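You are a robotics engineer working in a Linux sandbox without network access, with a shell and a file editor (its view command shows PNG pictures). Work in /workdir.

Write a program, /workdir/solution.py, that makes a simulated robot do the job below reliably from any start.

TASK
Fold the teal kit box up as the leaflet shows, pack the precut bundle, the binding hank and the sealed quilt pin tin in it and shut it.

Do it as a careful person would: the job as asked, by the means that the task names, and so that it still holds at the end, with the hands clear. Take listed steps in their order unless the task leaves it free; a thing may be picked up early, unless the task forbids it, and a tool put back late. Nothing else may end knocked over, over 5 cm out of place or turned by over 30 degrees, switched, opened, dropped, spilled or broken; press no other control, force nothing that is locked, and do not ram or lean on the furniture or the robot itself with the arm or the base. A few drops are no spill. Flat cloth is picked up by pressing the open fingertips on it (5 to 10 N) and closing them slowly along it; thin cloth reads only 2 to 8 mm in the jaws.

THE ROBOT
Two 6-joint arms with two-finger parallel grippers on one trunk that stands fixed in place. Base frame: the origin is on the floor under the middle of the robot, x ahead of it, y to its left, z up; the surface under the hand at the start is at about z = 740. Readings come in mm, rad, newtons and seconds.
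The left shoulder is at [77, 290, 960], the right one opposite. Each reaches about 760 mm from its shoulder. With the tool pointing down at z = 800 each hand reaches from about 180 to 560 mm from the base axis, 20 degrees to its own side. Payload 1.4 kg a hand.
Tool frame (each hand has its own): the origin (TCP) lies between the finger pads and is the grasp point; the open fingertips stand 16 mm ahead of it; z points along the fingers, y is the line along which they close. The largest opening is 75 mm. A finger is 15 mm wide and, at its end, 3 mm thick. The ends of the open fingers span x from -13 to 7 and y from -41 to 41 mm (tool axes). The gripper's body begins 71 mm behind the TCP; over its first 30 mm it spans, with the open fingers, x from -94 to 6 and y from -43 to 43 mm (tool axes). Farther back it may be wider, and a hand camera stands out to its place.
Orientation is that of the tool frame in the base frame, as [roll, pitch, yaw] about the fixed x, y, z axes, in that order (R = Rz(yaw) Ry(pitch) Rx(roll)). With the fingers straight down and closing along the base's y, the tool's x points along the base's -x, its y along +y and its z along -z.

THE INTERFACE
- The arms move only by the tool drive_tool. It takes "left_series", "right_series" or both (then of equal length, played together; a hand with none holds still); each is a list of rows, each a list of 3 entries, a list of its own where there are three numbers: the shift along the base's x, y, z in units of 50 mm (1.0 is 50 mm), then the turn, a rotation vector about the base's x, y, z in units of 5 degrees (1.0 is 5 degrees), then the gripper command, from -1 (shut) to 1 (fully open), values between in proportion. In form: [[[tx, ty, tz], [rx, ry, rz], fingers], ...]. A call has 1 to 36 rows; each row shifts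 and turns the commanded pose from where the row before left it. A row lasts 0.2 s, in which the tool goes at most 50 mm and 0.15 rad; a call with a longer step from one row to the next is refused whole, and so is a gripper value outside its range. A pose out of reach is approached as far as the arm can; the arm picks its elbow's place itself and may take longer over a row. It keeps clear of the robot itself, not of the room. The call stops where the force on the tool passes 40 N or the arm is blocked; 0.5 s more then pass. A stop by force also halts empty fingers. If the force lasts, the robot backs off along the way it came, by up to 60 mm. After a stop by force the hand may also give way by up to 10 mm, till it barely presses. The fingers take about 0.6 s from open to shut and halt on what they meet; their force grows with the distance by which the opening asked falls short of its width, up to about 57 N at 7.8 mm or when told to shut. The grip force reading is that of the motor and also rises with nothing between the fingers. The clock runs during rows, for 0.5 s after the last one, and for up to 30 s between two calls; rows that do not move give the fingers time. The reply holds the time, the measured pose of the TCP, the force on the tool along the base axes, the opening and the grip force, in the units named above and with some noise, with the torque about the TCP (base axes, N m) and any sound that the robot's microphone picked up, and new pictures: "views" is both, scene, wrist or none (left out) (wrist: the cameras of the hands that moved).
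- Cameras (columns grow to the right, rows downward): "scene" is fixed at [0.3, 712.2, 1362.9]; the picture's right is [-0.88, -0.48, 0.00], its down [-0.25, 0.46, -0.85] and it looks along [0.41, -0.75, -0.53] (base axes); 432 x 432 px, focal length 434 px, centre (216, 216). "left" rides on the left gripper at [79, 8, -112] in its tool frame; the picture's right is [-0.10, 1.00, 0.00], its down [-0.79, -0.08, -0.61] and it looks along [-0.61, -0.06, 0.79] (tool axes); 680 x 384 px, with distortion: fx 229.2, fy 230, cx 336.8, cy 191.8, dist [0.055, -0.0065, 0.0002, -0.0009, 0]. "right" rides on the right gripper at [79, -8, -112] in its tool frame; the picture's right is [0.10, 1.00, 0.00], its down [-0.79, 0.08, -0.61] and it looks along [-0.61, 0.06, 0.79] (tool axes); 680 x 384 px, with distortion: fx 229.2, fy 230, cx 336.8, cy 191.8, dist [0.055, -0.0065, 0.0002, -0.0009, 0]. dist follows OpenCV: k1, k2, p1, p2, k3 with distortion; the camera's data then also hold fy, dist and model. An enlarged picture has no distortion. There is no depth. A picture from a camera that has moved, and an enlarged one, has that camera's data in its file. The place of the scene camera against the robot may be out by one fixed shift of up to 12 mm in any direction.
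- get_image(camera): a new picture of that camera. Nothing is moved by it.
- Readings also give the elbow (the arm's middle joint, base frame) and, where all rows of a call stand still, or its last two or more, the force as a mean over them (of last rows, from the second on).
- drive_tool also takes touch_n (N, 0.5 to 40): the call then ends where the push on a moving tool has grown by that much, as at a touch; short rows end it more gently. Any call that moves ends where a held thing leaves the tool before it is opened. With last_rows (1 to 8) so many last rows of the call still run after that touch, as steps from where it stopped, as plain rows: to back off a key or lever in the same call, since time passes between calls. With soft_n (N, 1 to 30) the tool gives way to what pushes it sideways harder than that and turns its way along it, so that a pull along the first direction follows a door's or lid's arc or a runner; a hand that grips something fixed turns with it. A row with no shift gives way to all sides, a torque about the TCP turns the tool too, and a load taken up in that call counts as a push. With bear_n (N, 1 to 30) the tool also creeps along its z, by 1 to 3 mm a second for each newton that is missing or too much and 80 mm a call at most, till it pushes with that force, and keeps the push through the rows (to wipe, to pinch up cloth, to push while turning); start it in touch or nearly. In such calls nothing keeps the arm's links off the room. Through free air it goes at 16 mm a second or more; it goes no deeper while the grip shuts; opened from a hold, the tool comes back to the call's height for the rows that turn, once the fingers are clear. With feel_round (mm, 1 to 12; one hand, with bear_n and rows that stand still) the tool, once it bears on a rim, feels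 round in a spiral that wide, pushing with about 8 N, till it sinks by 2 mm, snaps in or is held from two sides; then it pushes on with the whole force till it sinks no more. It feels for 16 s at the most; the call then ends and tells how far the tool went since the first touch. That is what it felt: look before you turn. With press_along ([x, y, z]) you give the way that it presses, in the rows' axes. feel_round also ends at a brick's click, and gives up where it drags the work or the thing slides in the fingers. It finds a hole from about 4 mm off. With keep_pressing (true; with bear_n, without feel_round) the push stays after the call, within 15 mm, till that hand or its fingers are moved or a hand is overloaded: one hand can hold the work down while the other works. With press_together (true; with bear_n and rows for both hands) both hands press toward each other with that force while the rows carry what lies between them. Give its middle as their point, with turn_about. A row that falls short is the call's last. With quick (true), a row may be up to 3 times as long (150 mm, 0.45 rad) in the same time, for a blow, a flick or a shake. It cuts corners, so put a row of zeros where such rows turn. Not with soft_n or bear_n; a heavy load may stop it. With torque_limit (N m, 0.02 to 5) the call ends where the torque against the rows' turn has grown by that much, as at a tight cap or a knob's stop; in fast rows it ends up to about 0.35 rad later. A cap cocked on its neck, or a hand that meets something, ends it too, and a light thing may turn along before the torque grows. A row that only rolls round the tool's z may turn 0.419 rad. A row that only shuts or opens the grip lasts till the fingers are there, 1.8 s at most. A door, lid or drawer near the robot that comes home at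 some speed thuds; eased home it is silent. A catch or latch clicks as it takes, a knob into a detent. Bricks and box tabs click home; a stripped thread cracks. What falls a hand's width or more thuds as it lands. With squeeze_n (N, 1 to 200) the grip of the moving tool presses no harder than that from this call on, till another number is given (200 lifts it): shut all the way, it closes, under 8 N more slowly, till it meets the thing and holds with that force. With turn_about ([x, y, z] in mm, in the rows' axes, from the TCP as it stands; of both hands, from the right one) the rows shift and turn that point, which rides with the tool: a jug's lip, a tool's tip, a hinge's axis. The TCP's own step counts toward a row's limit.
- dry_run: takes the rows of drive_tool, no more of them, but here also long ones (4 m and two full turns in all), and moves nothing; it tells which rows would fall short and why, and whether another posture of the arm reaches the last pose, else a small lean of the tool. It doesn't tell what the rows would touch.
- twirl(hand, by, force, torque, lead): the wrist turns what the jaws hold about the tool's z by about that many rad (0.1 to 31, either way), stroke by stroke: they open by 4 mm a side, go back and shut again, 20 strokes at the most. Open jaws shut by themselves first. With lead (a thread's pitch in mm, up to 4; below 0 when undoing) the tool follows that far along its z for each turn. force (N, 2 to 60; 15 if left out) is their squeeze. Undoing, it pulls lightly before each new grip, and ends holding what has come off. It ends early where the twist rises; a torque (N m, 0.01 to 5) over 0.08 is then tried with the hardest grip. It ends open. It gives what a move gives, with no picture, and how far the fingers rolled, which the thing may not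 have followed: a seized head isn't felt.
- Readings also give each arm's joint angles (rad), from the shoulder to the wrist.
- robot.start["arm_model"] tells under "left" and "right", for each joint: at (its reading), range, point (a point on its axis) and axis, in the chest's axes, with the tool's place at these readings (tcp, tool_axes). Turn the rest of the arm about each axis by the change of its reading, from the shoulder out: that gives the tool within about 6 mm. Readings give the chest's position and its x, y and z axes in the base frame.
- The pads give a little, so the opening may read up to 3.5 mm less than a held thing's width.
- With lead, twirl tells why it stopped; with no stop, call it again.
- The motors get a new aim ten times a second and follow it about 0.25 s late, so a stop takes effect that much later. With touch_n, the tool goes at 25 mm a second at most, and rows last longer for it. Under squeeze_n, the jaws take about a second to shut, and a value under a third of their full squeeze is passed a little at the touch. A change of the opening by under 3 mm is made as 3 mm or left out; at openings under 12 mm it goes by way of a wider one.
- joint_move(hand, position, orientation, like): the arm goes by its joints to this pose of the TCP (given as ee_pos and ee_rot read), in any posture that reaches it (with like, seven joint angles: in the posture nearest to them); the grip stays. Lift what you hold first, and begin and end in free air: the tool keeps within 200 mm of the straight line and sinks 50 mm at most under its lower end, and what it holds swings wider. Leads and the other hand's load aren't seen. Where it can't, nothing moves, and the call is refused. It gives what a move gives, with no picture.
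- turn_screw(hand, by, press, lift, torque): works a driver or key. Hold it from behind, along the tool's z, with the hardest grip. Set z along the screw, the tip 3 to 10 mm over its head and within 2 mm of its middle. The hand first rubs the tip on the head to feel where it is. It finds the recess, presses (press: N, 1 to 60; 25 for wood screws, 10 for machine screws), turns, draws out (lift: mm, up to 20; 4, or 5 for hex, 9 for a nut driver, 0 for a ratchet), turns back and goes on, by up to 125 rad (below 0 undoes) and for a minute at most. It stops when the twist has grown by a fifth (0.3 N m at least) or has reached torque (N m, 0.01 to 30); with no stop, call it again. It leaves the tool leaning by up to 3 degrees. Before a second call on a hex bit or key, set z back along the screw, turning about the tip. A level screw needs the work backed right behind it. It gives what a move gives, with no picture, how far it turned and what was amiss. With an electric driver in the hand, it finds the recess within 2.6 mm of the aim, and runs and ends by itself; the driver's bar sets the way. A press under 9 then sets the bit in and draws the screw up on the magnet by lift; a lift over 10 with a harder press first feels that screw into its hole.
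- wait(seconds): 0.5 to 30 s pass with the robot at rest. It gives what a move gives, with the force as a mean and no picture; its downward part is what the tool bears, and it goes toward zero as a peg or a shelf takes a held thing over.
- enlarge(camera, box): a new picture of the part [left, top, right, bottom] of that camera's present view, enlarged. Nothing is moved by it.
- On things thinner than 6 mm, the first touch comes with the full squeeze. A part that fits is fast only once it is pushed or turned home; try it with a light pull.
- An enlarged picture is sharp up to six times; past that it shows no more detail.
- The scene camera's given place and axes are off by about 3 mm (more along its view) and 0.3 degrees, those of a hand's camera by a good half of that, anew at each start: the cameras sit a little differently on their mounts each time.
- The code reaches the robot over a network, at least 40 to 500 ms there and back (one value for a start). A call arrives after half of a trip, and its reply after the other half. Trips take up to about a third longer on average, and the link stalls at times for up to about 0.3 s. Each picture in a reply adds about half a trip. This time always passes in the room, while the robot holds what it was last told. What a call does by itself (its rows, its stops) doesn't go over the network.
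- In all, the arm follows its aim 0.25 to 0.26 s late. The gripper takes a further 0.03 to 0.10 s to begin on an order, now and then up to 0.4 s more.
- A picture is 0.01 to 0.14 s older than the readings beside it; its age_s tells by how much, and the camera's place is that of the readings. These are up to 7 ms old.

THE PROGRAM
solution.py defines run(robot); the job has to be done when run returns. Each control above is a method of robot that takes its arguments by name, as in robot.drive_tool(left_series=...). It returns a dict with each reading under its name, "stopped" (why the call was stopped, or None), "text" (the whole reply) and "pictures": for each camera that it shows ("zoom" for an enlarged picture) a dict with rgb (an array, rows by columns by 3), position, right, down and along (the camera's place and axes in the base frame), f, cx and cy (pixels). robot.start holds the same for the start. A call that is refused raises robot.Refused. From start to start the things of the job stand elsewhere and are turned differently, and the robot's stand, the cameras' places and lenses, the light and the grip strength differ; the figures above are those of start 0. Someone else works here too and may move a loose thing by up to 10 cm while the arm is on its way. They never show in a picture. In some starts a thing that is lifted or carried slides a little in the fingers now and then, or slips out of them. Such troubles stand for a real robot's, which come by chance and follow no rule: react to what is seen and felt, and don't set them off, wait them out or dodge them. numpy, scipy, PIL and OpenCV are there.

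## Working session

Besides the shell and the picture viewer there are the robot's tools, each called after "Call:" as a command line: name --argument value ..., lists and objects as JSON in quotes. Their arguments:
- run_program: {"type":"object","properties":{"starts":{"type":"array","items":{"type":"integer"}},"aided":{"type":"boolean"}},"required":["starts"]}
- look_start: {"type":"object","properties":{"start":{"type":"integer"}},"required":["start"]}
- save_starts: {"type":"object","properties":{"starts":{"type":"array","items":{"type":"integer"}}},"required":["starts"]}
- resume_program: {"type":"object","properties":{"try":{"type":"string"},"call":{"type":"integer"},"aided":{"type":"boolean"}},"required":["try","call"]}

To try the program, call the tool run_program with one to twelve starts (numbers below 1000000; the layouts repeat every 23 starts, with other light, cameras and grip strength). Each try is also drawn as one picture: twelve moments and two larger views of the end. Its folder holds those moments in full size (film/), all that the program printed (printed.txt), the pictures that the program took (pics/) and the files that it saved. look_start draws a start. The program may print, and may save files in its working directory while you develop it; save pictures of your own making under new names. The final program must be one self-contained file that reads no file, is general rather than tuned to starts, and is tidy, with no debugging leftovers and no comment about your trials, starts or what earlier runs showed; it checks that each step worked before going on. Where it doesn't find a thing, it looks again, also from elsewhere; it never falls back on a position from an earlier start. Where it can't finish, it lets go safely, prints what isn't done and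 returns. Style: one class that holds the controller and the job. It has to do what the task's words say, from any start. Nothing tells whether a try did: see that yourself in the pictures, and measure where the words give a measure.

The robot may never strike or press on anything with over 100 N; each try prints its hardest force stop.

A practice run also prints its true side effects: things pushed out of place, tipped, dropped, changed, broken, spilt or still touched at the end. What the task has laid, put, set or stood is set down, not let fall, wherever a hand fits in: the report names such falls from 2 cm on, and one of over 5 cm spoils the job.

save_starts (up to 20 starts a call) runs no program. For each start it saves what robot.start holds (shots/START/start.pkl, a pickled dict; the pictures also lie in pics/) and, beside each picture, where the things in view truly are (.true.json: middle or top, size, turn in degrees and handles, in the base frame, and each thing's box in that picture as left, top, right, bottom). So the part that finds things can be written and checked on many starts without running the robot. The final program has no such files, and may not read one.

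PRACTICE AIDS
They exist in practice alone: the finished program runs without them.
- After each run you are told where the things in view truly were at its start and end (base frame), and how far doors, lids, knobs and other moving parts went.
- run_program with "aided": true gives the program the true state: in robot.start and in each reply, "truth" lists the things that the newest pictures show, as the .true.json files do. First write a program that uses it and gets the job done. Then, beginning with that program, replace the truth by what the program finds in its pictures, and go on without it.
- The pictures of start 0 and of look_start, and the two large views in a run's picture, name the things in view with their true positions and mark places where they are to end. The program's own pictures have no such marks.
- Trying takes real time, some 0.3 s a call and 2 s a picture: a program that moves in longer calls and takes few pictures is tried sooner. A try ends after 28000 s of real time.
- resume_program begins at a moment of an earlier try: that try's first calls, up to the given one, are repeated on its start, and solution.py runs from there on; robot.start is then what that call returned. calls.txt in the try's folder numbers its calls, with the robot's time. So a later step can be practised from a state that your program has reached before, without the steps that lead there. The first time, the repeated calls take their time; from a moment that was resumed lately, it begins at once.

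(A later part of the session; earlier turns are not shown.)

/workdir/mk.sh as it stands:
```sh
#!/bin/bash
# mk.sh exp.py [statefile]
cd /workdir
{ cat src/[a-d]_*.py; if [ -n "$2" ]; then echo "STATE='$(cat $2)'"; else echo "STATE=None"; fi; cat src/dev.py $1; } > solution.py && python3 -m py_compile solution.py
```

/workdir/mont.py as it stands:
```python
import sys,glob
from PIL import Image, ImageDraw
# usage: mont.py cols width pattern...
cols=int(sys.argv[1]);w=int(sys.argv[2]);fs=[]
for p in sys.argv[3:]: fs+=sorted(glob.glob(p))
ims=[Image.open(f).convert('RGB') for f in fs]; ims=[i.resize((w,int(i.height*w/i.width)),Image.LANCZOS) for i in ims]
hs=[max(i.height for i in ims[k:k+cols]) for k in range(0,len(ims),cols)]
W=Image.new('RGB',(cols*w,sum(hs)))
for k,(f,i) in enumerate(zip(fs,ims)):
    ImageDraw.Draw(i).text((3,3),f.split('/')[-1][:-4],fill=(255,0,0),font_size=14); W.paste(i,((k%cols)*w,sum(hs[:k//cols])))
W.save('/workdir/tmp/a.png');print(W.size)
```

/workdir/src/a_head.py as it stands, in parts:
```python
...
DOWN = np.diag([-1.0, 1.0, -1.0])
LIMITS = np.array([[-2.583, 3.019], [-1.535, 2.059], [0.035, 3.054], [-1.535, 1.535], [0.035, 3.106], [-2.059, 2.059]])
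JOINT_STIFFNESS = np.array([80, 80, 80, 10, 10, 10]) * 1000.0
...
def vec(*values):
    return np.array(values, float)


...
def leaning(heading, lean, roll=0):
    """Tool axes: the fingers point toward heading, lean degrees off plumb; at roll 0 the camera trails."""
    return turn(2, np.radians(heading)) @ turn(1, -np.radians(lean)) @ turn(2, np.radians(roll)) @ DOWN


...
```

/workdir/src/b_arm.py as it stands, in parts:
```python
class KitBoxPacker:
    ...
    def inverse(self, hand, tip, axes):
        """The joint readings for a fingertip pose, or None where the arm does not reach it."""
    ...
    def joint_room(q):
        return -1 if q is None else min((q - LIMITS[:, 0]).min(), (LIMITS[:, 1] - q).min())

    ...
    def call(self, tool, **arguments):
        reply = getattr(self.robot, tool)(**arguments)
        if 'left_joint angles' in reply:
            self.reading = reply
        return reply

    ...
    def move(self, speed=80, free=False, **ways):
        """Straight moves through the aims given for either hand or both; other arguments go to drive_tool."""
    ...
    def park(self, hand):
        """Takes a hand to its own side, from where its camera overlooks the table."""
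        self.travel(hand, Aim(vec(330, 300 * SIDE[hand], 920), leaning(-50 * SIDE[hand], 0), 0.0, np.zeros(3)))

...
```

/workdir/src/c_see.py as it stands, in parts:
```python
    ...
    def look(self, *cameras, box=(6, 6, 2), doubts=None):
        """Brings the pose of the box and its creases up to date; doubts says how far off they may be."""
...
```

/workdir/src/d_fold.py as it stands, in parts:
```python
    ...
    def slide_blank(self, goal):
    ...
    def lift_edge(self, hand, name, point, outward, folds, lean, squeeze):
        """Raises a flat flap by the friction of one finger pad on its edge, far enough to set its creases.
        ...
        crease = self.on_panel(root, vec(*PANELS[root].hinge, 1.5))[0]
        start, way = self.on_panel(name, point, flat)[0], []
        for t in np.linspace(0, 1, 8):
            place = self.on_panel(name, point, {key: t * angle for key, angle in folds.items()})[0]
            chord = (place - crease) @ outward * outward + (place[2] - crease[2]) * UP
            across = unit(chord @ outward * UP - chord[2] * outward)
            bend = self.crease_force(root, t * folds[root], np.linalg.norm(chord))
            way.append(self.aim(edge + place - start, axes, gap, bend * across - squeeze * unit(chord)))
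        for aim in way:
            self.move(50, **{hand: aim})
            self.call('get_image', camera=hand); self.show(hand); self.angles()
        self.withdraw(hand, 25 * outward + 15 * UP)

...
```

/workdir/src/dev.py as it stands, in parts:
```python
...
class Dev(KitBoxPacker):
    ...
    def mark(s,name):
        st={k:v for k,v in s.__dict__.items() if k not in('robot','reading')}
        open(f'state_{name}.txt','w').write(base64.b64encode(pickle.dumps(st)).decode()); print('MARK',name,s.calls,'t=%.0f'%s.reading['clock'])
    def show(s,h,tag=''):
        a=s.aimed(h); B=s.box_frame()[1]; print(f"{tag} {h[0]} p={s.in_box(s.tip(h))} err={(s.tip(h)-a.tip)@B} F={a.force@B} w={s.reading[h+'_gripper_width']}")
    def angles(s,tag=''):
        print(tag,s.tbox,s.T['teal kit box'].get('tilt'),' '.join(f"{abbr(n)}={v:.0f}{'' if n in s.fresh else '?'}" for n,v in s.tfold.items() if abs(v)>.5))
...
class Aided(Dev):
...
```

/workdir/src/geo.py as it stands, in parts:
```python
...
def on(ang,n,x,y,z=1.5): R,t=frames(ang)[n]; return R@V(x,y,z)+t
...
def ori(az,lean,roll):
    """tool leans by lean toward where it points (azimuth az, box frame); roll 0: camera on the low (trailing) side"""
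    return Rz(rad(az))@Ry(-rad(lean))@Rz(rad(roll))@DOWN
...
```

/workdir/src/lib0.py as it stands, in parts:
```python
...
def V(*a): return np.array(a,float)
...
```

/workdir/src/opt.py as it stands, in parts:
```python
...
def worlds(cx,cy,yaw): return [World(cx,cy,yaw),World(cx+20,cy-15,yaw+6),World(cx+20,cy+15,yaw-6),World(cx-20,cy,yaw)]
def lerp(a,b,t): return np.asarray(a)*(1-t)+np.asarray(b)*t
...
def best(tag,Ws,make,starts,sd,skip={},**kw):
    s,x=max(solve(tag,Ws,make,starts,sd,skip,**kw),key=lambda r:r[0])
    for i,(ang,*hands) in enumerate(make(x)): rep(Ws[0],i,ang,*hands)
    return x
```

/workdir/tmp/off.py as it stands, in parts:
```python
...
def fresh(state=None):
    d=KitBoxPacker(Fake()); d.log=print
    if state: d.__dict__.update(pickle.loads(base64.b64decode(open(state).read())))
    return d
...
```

```bash
cd /workdir && sed -i 's/\[0.035, 3.054\]/[0.65, 3.054]/' src/a_head.py && grep -n "^LIM" src/lib0.py; cat tmp/g3.py tmp/g5.py tmp/g6.py
cat > tmp/t9.py <<'E'
exec(open('/workdir/tmp/off.py').read())
d=fresh()
for z in (745,800,860):
    print(z,{r:(lambda a:(min(a),max(a)) if a else None)([p for p in range(-60,100,2) if d.joint_room(d.inverse('left',vec(60+r,300,z),leaning(0,p)))>.08]) for r in range(250,700,50)})
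E
python3 tmp/t9.py
```

```text
7:LIM=np.array([[-2.583,3.019],[-1.535,2.059],[0.035,3.054],[-1.535,1.535],[0.035,3.106],[-2.059,2.059]])
exec(open('/workdir/src/geo.py').read())
W=World(430,-30,-45); ims=[]
print('tuck lift')
hold=('right',V(-62,0,3),ori(105,58,90),0)
for b in (0,15,33):
    ang={'back':b,'lid':b*.85,'tuck':b*.25}; R=frame([.25,-.14,-1],[-1,0,0]); p=on(ang,'tuck',-50,283,0); p=p-V(0,1,0)*0-R[:,1]*np.sign(R[1,1])*20
    rep(W,b,ang,('left',p,R,40),hold)
print('front')
A={'back':85,'lid':8}
hold=('left',V(15,3,3),ori(12,42,0),0)
R=frame([0,.14,-1],[1,0,0]); rep(W,'lift',A,('right',V(45,-116.5+20,0),R,40),hold)
for th,L in ((20,50),(60,50),(100,45),(150,45)):
  for roll in (90,-90):
    ang=A|{'front':th}; r=('right',on(ang,'front',45,-59-48,-3),ori(100,L,roll),0); rep(W,(th,roll).__repr__(),ang,r,hold)
    if th==150: ims.append(W.draw(ang,[r,hold],-90,89))
print('ears')
A={'back':85,'lid':8,'front':85}
for sx,h,o,S in ((-1,'left','right','L'),(1,'right','left','R')):
    m=lambda az,L,roll: ori(az,L,roll) if sx<0 else ori(180-az,L,-roll)
    hold=(o,V(-sx*25,0,3),m(160,35,0),0)
    for ph,az in ((-10,-15),(30,0),(60,15),(90,25),(125,30)):
        ang=A|{'bear'+S:ph}; r=(h,on(ang,'bear'+S,sx*137,59+25,-3),m(az,48,0),0); rep(W,f'b{ph}',ang,r,hold)
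    for ph,az in ((-10,30),(30,30),(60,30),(90,30),(125,30)):
        ang=A|{'bear'+S:65,'fear'+S:ph}; r=(h,on(ang,'fear'+S,sx*137,-59-25,-3),m(az,45,0),0); rep(W,f'f{ph}',ang,r,hold)
print('sides')
for sx,h,o,S in ((-1,'left','right','L'),(1,'right','left','R')):
    m=lambda az,L,roll: ori(az,L,roll) if sx<0 else ori(180-az,L,-roll)
    hold=(o,V(-sx*30,0,3),m(160,35,0),0); A2=A|{'bear'+S:90,'fear'+S:90}
    R=frame([-sx*.14,.3,-1],[0,-1,0]); rep(W,'lift',A2,(h,V(sx*(219-20),0,0),R,40),hold)
    for a,t,g in ((30,5,0),(60,15,0),(90,30,0),(90,90,60),(90,135,60),(90,175,12)):
        ang=A2|{'outer'+S:a,'top'+S:t/2,'inner'+S:t/2}; R=m(90,38,0); p=on(ang,'inner'+S,sx*203,-5,-3)+V(sx*g/2,0,0); r=(h,p,R,g); rep(W,f'{a},{t}',ang,r,hold)
        if t in(30,135): ims.append(W.draw(ang,[r,hold],-100,25))
sheet(ims)
exec(open('/workdir/src/opt.py').read())
import sys
Ws=worlds(*map(float,sys.argv[1:4])); sx=int(sys.argv[4])
h,o,S=('left','right','L') if sx<0 else ('right','left','R')
m=lambda az,L,roll: ori(az,L,roll) if sx<0 else ori(180-az,L,-roll)
A={'back':85,'lid':10,'front':85}
def side(x):
    hold=(o,V(-sx*x[0],x[1],3),m(*x[2:5]),0); out=[]; A2=A|{'bear'+S:90,'fear'+S:90}
    far='R' if sx<0 else 'L'
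    A2|={'bear'+far:90,'fear'+far:90,'outer'+far:90,'top'+far:90,'inner'+far:90}
    for t,g in ((40,0),(90,55),(135,55)):
        ang=A2|{'outer'+S:90,'top'+S:t/2,'inner'+S:t/2}; R=m(90,x[5],0); p=on(ang,'inner'+S,sx*200,x[6],-3)+V(sx*g/2,0,0); out.append((ang,(h,p,R,g),hold))
    return out
best('side',Ws,side,[[40,0,150,20,0,38,-10],[45,-10,130,30,-40,38,-10],[45,-20,100,35,0,38,-10]],[8,12,25,10,25,5,8],lo=[10,-40,0,0,-180,20,-30],hi=[55,30,300,60,180,48,20])
def bear(x):
    hold=(o,V(-sx*55,-10,3),m(130,30,-30),0); out=[]
    for ph in (-10,30,60,90,125):
        t=(ph+10)/135; ang=A|{'bear'+S:ph}; out.append((ang,(h,on(ang,'bear'+S,sx*140,59+x[6],-3),m(*lerp(x[:3],x[3:6],t)),0),hold))
    return out
best('bear',Ws,bear,[[-25,55,80,50,45,60,30],[-25,55,-80,40,45,-60,30],[-10,40,0,70,40,0,30]],[15,10,30,15,10,30,5],lo=[-180,0,-180]*2+[15],hi=[180,68,180]*2+[38])
def fear(x):
    hold=(o,V(-sx*55,-10,3),m(130,30,-30),0); out=[]
    for ph in (-10,30,60,90,125):
        t=(ph+10)/135; ang=A|{'bear'+S:65,'fear'+S:ph}; out.append((ang,(h,on(ang,'fear'+S,sx*140,-59-x[6],-3),m(*lerp(x[:3],x[3:6],t)),0),hold))
    return out
best('fear',Ws,fear,[[60,40,0,30,40,-60,30],[50,40,-70,30,40,-70,30]],[15,10,30,15,10,30,5],lo=[-180,0,-180]*2+[15],hi=[180,68,180]*2+[38])
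exec(open('/workdir/src/opt.py').read())
import sys
Ws=worlds(*map(float,sys.argv[1:4])); sx=-1
h,o,S=('left','right','L')
m=ori
A={'back':85,'lid':10,'front':85}
hold=(o,V(45,-22,3),ori(98,30,0),20)
def side(x):
    hold=(o,V(-sx*x[0],x[1],3),m(*x[2:5]),20); out=[]; A2=A|{'bear'+S:90,'fear'+S:90}
    far='R' if sx<0 else 'L'
    A2|={'bear'+far:90,'fear'+far:90,'outer'+far:90,'top'+far:90,'inner'+far:90}
    for t,g in ((40,0),(90,55),(135,55)):
        ang=A2|{'outer'+S:90,'top'+S:t/2,'inner'+S:t/2}; R=m(90,x[5],0); p=on(ang,'inner'+S,sx*200,x[6],-3)+V(sx*g/2,0,0); out.append((ang,(h,p,R,g),hold))
    return out
def bear(x):
    out=[]
    for ph in (-10,30,60,90,125):
        t=(ph+10)/135; ang=A|{'bear'+S:ph}; out.append((ang,(h,on(ang,'bear'+S,sx*136,59+x[6],-3),m(*lerp(x[:3],x[3:6],t)),0),hold))
    return out
def fear(x):
    out=[]
    for ph in (-10,30,60,90,125):
        t=(ph+10)/135; ang=A|{'bear'+S:65,'fear'+S:ph}; out.append((ang,(h,on(ang,'fear'+S,sx*136,-59-x[6],-3),m(*lerp(x[:3],x[3:6],t)),0),hold))
    return out
if sys.argv[4]=='a':
  best('side',Ws,side,[[45,-20,100,28,0,38,-10],[45,-20,120,28,-20,38,-10]],[8,12,15,6,15,5,8],lo=[10,-40,0,0,-180,20,-30],hi=[55,30,300,60,180,48,20])
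  best('fear',Ws,fear,[[45,40,0,15,36,0,30]],[15,10,30,15,10,30,5],lo=[-180,0,-180]*2+[15],hi=[180,68,180]*2+[32])
else:
  best('bear',Ws,bear,[[-20,55,80,50,45,60,30],[-20,55,-80,40,45,-60,30],[-20,55,-30,40,35,-70,30],[-10,55,20,60,45,0,30]],[15,10,30,15,10,30,5],lo=[-180,0,-180]*2+[15],hi=[-8,68,180,180,68,180]+[32])
745 {250: (-44, 38), 300: (-36, 52), 350: (-26, 58), 400: (-16, 64), 450: (-4, 68), 500: (6, 74), 550: (18, 80), 600: (28, 86), 650: (40, 94)}
800 {250: (-40, 42), 300: (-30, 52), 350: (-22, 66), 400: (-14, 70), 450: (-4, 74), 500: (8, 78), 550: (20, 84), 600: (30, 90), 650: (42, 96)}
860 {250: (-30, 52), 300: (-24, 58), 350: (-16, 70), 400: (-8, 78), 450: (0, 80), 500: (12, 84), 550: (22, 88), 600: (34, 94), 650: (44, 98)}
```

```bash
cd /workdir && sed -i '7s/\[0.035,3.054\]/[0.52,3.054]/' src/lib0.py && cat tmp/g4.py; cat > tmp/g7.py <<'E'
exec(open('/workdir/src/opt.py').read())
import sys
Ws=worlds(*map(float,sys.argv[1:4]))
def back(x):
    hold=('right',V(x[0],x[1],3),ori(*x[2:5]),0); out=[]
    for a in (12,40,70,100,125,150):
        t=(a-12)/138; ang={'back':a,'lid':5}
        out.append((ang,('left',on(ang,'back',-84,59+52,-3),ori(*lerp(x[5:8],x[8:11],t)),0),hold))
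    return out
best('back',Ws,back,[[-60,-2,105,58,90,4,60,90,-35,38,90],[-40,-10,105,58,90,-10,55,0,-35,38,0]],[15,6,12,4,15,10,5,25,15,10,25],lo=[-85,-30,0,0,-180]+[-180,0,-180]*2,hi=[80,20,200,62,180]+[180,68,180]*2,n=10)
E
(python3 tmp/g7.py 420 -20 -30 > tmp/o1.txt &  python3 tmp/g7.py 420 -20 -45 > tmp/o2.txt; wait); cut -c1-190 tmp/o1.txt tmp/o2.txt
```

```text
exec(open('/workdir/src/opt.py').read())
import sys
Ws=worlds(*map(float,sys.argv[1:4]))
A={'back':85,'lid':10}
def front(x):
    hold=('left',V(x[0],x[1],3),ori(*x[2:5]),0); out=[]
    for th in (25,100,152):
        ang=A|{'front':th}; out.append((ang,('right',on(ang,'front',x[0]+x[5],-59-48,-3),ori(*x[6:9]),0),hold))
    return out
lo=[-70,-20,-180,0,-180,-35,0,0,-180]; hi=[70,35,180,65,180,35,180,65,180]
best('front',Ws,front,[[0,15,20,40,0,25,110,55,-90],[-50,15,10,55,90,25,110,55,-90],[-50,15,10,55,-90,25,110,55,-90],[0,10,60,20,0,25,110,55,-90]],[20,8,20,10,25,10,20,8,25],lo=lo,hi=hi)
back score -1.00 [-85, -13, 97, 52, 92, 23, 58, 91, -19, 49, 94]
back score -1.36 [-54, -27, 101, 58, 86, -13, 55, -74, -26, 61, 15]
       0 | l [-84. 111.   8.] m=0.12 c=0 bearL[ -6.   7. -19.] | r [-85. -13.   3.] m=0.23 c=10 fearL[-48.  43. -74.] | gap=36
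       1 | l [-84. 102.  31.] m=0.26 c=0 bearL[ -2.   6. -15.] | r [-85. -13.   3.] m=0.23 c=10 fearL[-48.  43. -74.] | gap=41
       2 | l [-84.  81.  49.] m=0.29 c=0 wingL[-10. -12. -48.] | r [-85. -13.   3.] m=0.23 c=10 fearL[-48.  43. -74.] | gap=45
       3 | l [-84.  54.  53.] m=0.34 c=1 wingL[  6.  -2. -15.] | r [-85. -13.   3.] m=0.23 c=10 fearL[-48.  43. -74.] | gap=47
       4 | l [-84.  33.  47.] m=0.39 c=16 bearL[  6.   6. -15.] | r [-85. -13.   3.] m=0.23 c=10 fearL[-48.  43. -74.] | gap=46
       5 | l [-84.  16.  31.] m=0.46 c=29 bearL[  6.   6. -15.] | r [-85. -13.   3.] m=0.23 c=0 wingL[-25. -19. -72.] arm=12 | gap=38
back score -0.84 [-85, -19, 89, 57, 86, 27, 53, 92, -23, 55, 89]
back score -1.31 [-80, -19, 74, 58, 90, -10, 52, -75, -47, 57, 4]
       0 | l [-84. 111.   8.] m=0.41 c=0 bearL[ -2.   6. -15.] | r [-85. -19.   3.] m=0.37 c=4 front[  3.  43. -74.] | gap=32
       1 | l [-84. 102.  31.] m=0.47 c=0 bearL[ -2.   6. -15.] | r [-85. -19.   3.] m=0.37 c=4 front[  3.  43. -74.] | gap=33
       2 | l [-84.  81.  49.] m=0.48 c=0 wingL[-10. -12. -48.] | r [-85. -19.   3.] m=0.37 c=4 front[  3.  43. -74.] | gap=35
       3 | l [-84.  54.  53.] m=0.52 c=1 wingL[  6.  -2. -15.] | r [-85. -19.   3.] m=0.37 c=4 front[  3.  43. -74.] | gap=40
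       4 | l [-84.  33.  47.] m=0.57 c=14 bearL[  6.   6. -15.] | r [-85. -19.   3.] m=0.37 c=4 front[  3.  43. -74.] | gap=43
       5 | l [-84.  16.  31.] m=0.65 c=25 bearL[  6.   6. -15.] | r [-85. -19.   3.] m=0.37 c=0 tuck[  64.  -21. -143.] | gap=34
```

```bash
cd /workdir && python3 - <<'E'
s=open('src/d_fold.py').read()
s=s.replace("""        for aim in way:
            self.move(50, **{hand: aim})
            self.call('get_image', camera=hand); self.show(hand); self.angles()
""","""        for k in (0, 3, 6):
            self.move(50, **{hand: way[k:k + 3]})
            self.call('get_image', camera=hand); self.show(hand); self.angles()
""")
open('src/d_fold.py','w').write(s)
E
cat > src/e1.py <<'E'
def run(robot):
    d=Aided(robot)
    d.slide_blank(vec(420,-20,-35)); d.park('left')
    d.hold('right', (-60, -10), leaning(100, 57, 90), force=7)
    d.mark('a')
    d.lift_edge('left', 'tuck', (-40, 283), (0, 1), {'back': 33, 'lid': 27, 'tuck': 9}, (0.5, 0), 2.0)
    d.look('left',doubts={'back':6,'lid':6,'tuck':6}); d.mark('b')
E
./mk.sh src/e1.py runs/026_start19/state_cal.txt
```

```text
(no output)
```

Call:
resume_program --try "026_start19" --call 51 --aided true

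```text
start 19: the program ran to its end; ended at 195 s after 45 calls; force stops 0; side effects: kit box is still touched; picture: runs/027_start19/film.png
truly, at the start (base frame, mm): teal kit box middle [463.0, -45.0, 741.0], turned -81.0 degrees; precut bundle middle [567.0, -341.0, 749.0], turned 65.0 degrees; teal kit box inside top [466.0, -44.0, 743.0], turned -81.0 degrees; binding hank middle [555.0, 411.0, 748.0], turned -178.0 degrees; sealed quilt pin tin middle [630.0, -224.0, 748.0], turned -167.0 degrees; teal kit box left front ear middle [357.0, 61.0, 741.0], turned to -0.0 degrees (shut 90.0, open 0.0); teal kit box left wall top middle [437.0, 113.0, 741.0], turned to 0.0 degrees (shut 90.0, open 0.0); teal kit box left inner wall middle [432.0, 144.0, 741.0], turned to 0.0 degrees (shut 90.0, open 0.0); teal kit box left outer wall middle [442.0, 81.0, 741.0], turned to -0.0 degrees (shut 90.0, open 0.0); teal kit box right front ear middle [396.0, -178.0, 741.0], turned to -0.0 degrees (shut 90.0, open 0.0); teal kit box front wall middle [376.0, -59.0, 741.0], turned to 0.0 degrees (shut 90.0, open 0.0); teal kit box left back ear middle [529.0, 88.0, 741.0], turned to 0.0 degrees (shut 90.0, open 0.0); teal kit box right outer wall middle [483.0, -171.0, 741.0], turned to -0.0 degrees (shut 90.0, open 0.0); teal kit box right wall top middle [488.0, -203.0, 741.0], turned to 0.0 degrees (shut 90.0, open 0.0); teal kit box right inner wall middle [493.0, -234.0, 741.0], turned to 0.0 degrees (shut 90.0, open 0.0); teal kit box back wall middle [550.0, -31.0, 741.0], turned to -0.0 degrees (shut 90.0, open 0.0)
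truly, at the end (base frame, mm): teal kit box middle [419.0, -17.0, 741.0], turned -39.0 degrees; precut bundle middle [567.0, -341.0, 749.0], turned 65.0 degrees; teal kit box inside top [422.0, -14.0, 743.0], turned -39.0 degrees; binding hank middle [555.0, 411.0, 748.0], turned -178.0 degrees; sealed quilt pin tin middle [630.0, -224.0, 748.0], turned -167.0 degrees; teal kit box left outer wall middle [320.0, 63.0, 742.0], turned to 0.0 degrees (shut 90.0, open 0.0); teal kit box front wall middle [364.0, -86.0, 742.0], turned to 0.0 degrees (shut 90.0, open 0.0); teal kit box left front ear middle [271.0, -9.0, 742.0], turned to 0.0 degrees (shut 90.0, open 0.0); teal kit box left wall top middle [295.0, 83.0, 742.0], turned to -0.0 degrees (shut 90.0, open 0.0); teal kit box back wall middle [474.0, 52.0, 741.0], turned to -0.0 degrees (shut 90.0, open 0.0); teal kit box left back ear middle [379.0, 126.0, 742.0], turned to 0.0 degrees (shut 90.0, open 0.0); teal kit box left inner wall middle [270.0, 103.0, 741.0], turned to -0.0 degrees (shut 90.0, open 0.0); teal kit box right outer wall middle [519.0, -97.0, 742.0], turned to 0.0 degrees (shut 90.0, open 0.0); teal kit box right front ear middle [460.0, -160.0, 742.0], turned to 0.0 degrees (shut 90.0, open 0.0); teal kit box left lid wing middle [445.0, 188.0, 742.0], turned to 0.1 degrees (shut 90.0, open 0.0); teal kit box lid middle [528.0, 119.0, 742.0], turned to 0.2 degrees (shut 90.0, open 0.0)
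truly, parts that move: teal kit box left front ear turns from 90 (shut) to 0 (open) degrees: -0 at the start, -0 to -0 on the way, 0 at the end; teal kit box left wall top turns from 90 (shut) to 0 (open) degrees: 0 at the start, 0 to 0 on the way, -0 at the end; teal kit box left inner wall turns from 90 (shut) to 0 (open) degrees: 0 at the start, 0 to 0 on the way, -0 at the end; teal kit box left outer wall turns from 90 (shut) to 0 (open) degrees: -0 at the start, -0 to -0 on the way, 0 at the end; teal kit box right front ear turns from 90 (shut) to 0 (open) degrees: -0 at the start, -0 to -0 on the way, 0 at the end; teal kit box front wall turns from 90 (shut) to 0 (open) degrees: 0 at the start, 0 to 0 on the way, 0 at the end; teal kit box left back ear turns from 90 (shut) to 0 (open) degrees: 0 at the start, 0 to 0 on the way, 0 at the end; teal kit box right outer wall turns from 90 (shut) to 0 (open) degrees: -0 at the start, -0 to -0 on the way, 0 at the end
  seen 361 0.94 [1.1 1.1 0.2]
look [429.1 -17.4 -48. ] [ 6.1 -0.4 -0. ] 
  seen 367 0.94 [1.1 1.1 0.2]
look [428.4 -16.6 -41.6] [ 6.4 -0.6  0.4] 
  seen 359 0.93 [1.1 1.1 0.2]
look [426.5 -17.2 -39.6] [ 6.5 -0.2  0.4] 
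  seen 343 0.94 [1.1 1.1 0.2]
look [425.9 -18.4 -38.7] [ 6.9 -0.4  0.3] 
MARK a 82 t=177
  seen 150 0.88 [2.2 1.6 0.3]
look [424.8 -18.5 -38.8] [ 5.8 -1.5  0.2] 
down l p=[-44.2 271.5   5.9] err=[-3.1  0.4  1. ] F=[ 0.  0. -4.] w=39.9
in l p=[-45.4 259.1   5.8] err=[-4.3 -4.   0.9] F=[ 0. -6. -3.] w=40.2
edge l p=[-43.4 259.4   5.9] err=[2.  0.3 0. ] F=[-0.  -2.  -1.5] w=39.9
 l p=[-42.8 253.7  62.1] err=[ 2.6  3.  -4.4] F=[-0.  -2.  -0.2] w=40.2
 [419. -17. -39.] 0 back=8 lid=8 tuck=2
 l p=[-50.2 194.5 135.6] err=[ -4.8 -12.5 -10.8] F=[-0.  -1.8 -1. ] w=39.9
 [419. -17. -39.] 0 
 l p=[-49.1 149.1 176.8] err=[ -3.8 -11.9  -8.7] F=[ 0.  -1.5 -1.4] w=39.9
 [419. -17. -39.] 0 
  seen 164 1.0 [2.5 1.9 0.5 1.5 2.  2.6]
look [427.8 -19.5 -38.6] [ 8.8 -2.5  0.4] back=1/-0 lid=-0/0 tuck=-1/0
MARK b 96 t=195
```

```bash
cd /workdir && python3 mont.py 3 440 $(ls runs/027_start19/p*left.png | tail -5)
```

```text
(1320, 496)
```

View /workdir/tmp/a.png

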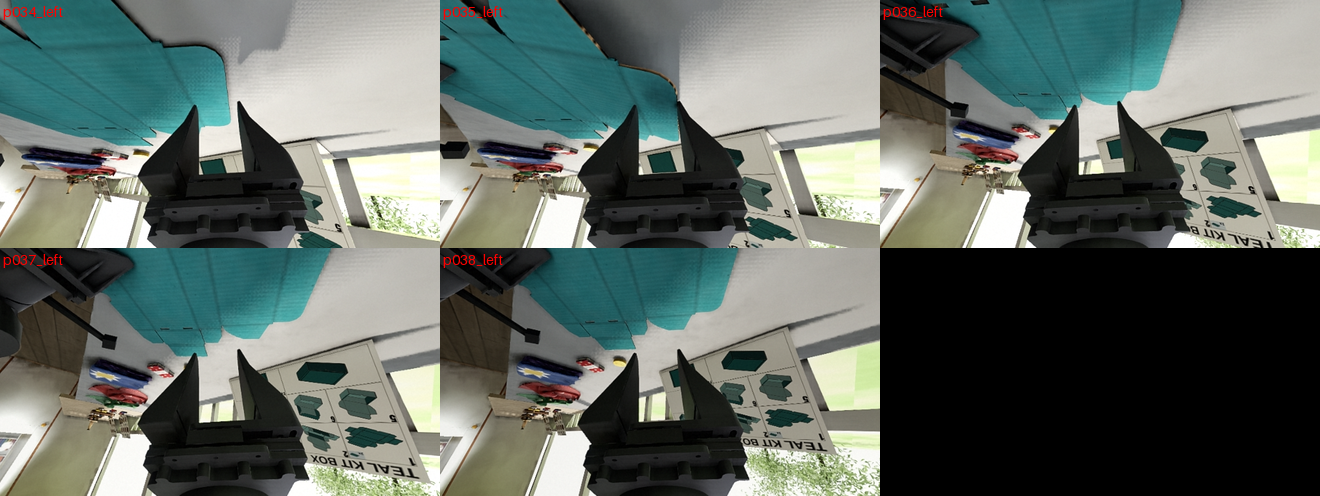

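```bash
cd /workdir && ls src && cat mk.sh && wc -l src/*.py
```

```text
a_head.py
b_arm.py
c_see.py
d_fold.py
dev.py
e1.py
e2.py
geo.py
lib0.py
lib1.py
model0.py
old
opt.py
#!/bin/bash
# mk.sh exp.py [statefile]
cd /workdir
{ cat src/[a-d]_*.py; if [ -n "$2" ]; then echo "STATE='$(cat $2)'"; else echo "STATE=None"; fi; cat src/dev.py $1; } > solution.py && python3 -m py_compile solution.py
  130 src/a_head.py
  319 src/b_arm.py
  234 src/c_see.py
  115 src/d_fold.py
   56 src/dev.py
    7 src/e1.py
   19 src/e2.py
  100 src/geo.py
  105 src/lib0.py
  145 src/lib1.py
   35 src/model0.py
   41 src/opt.py
 1306 total
```

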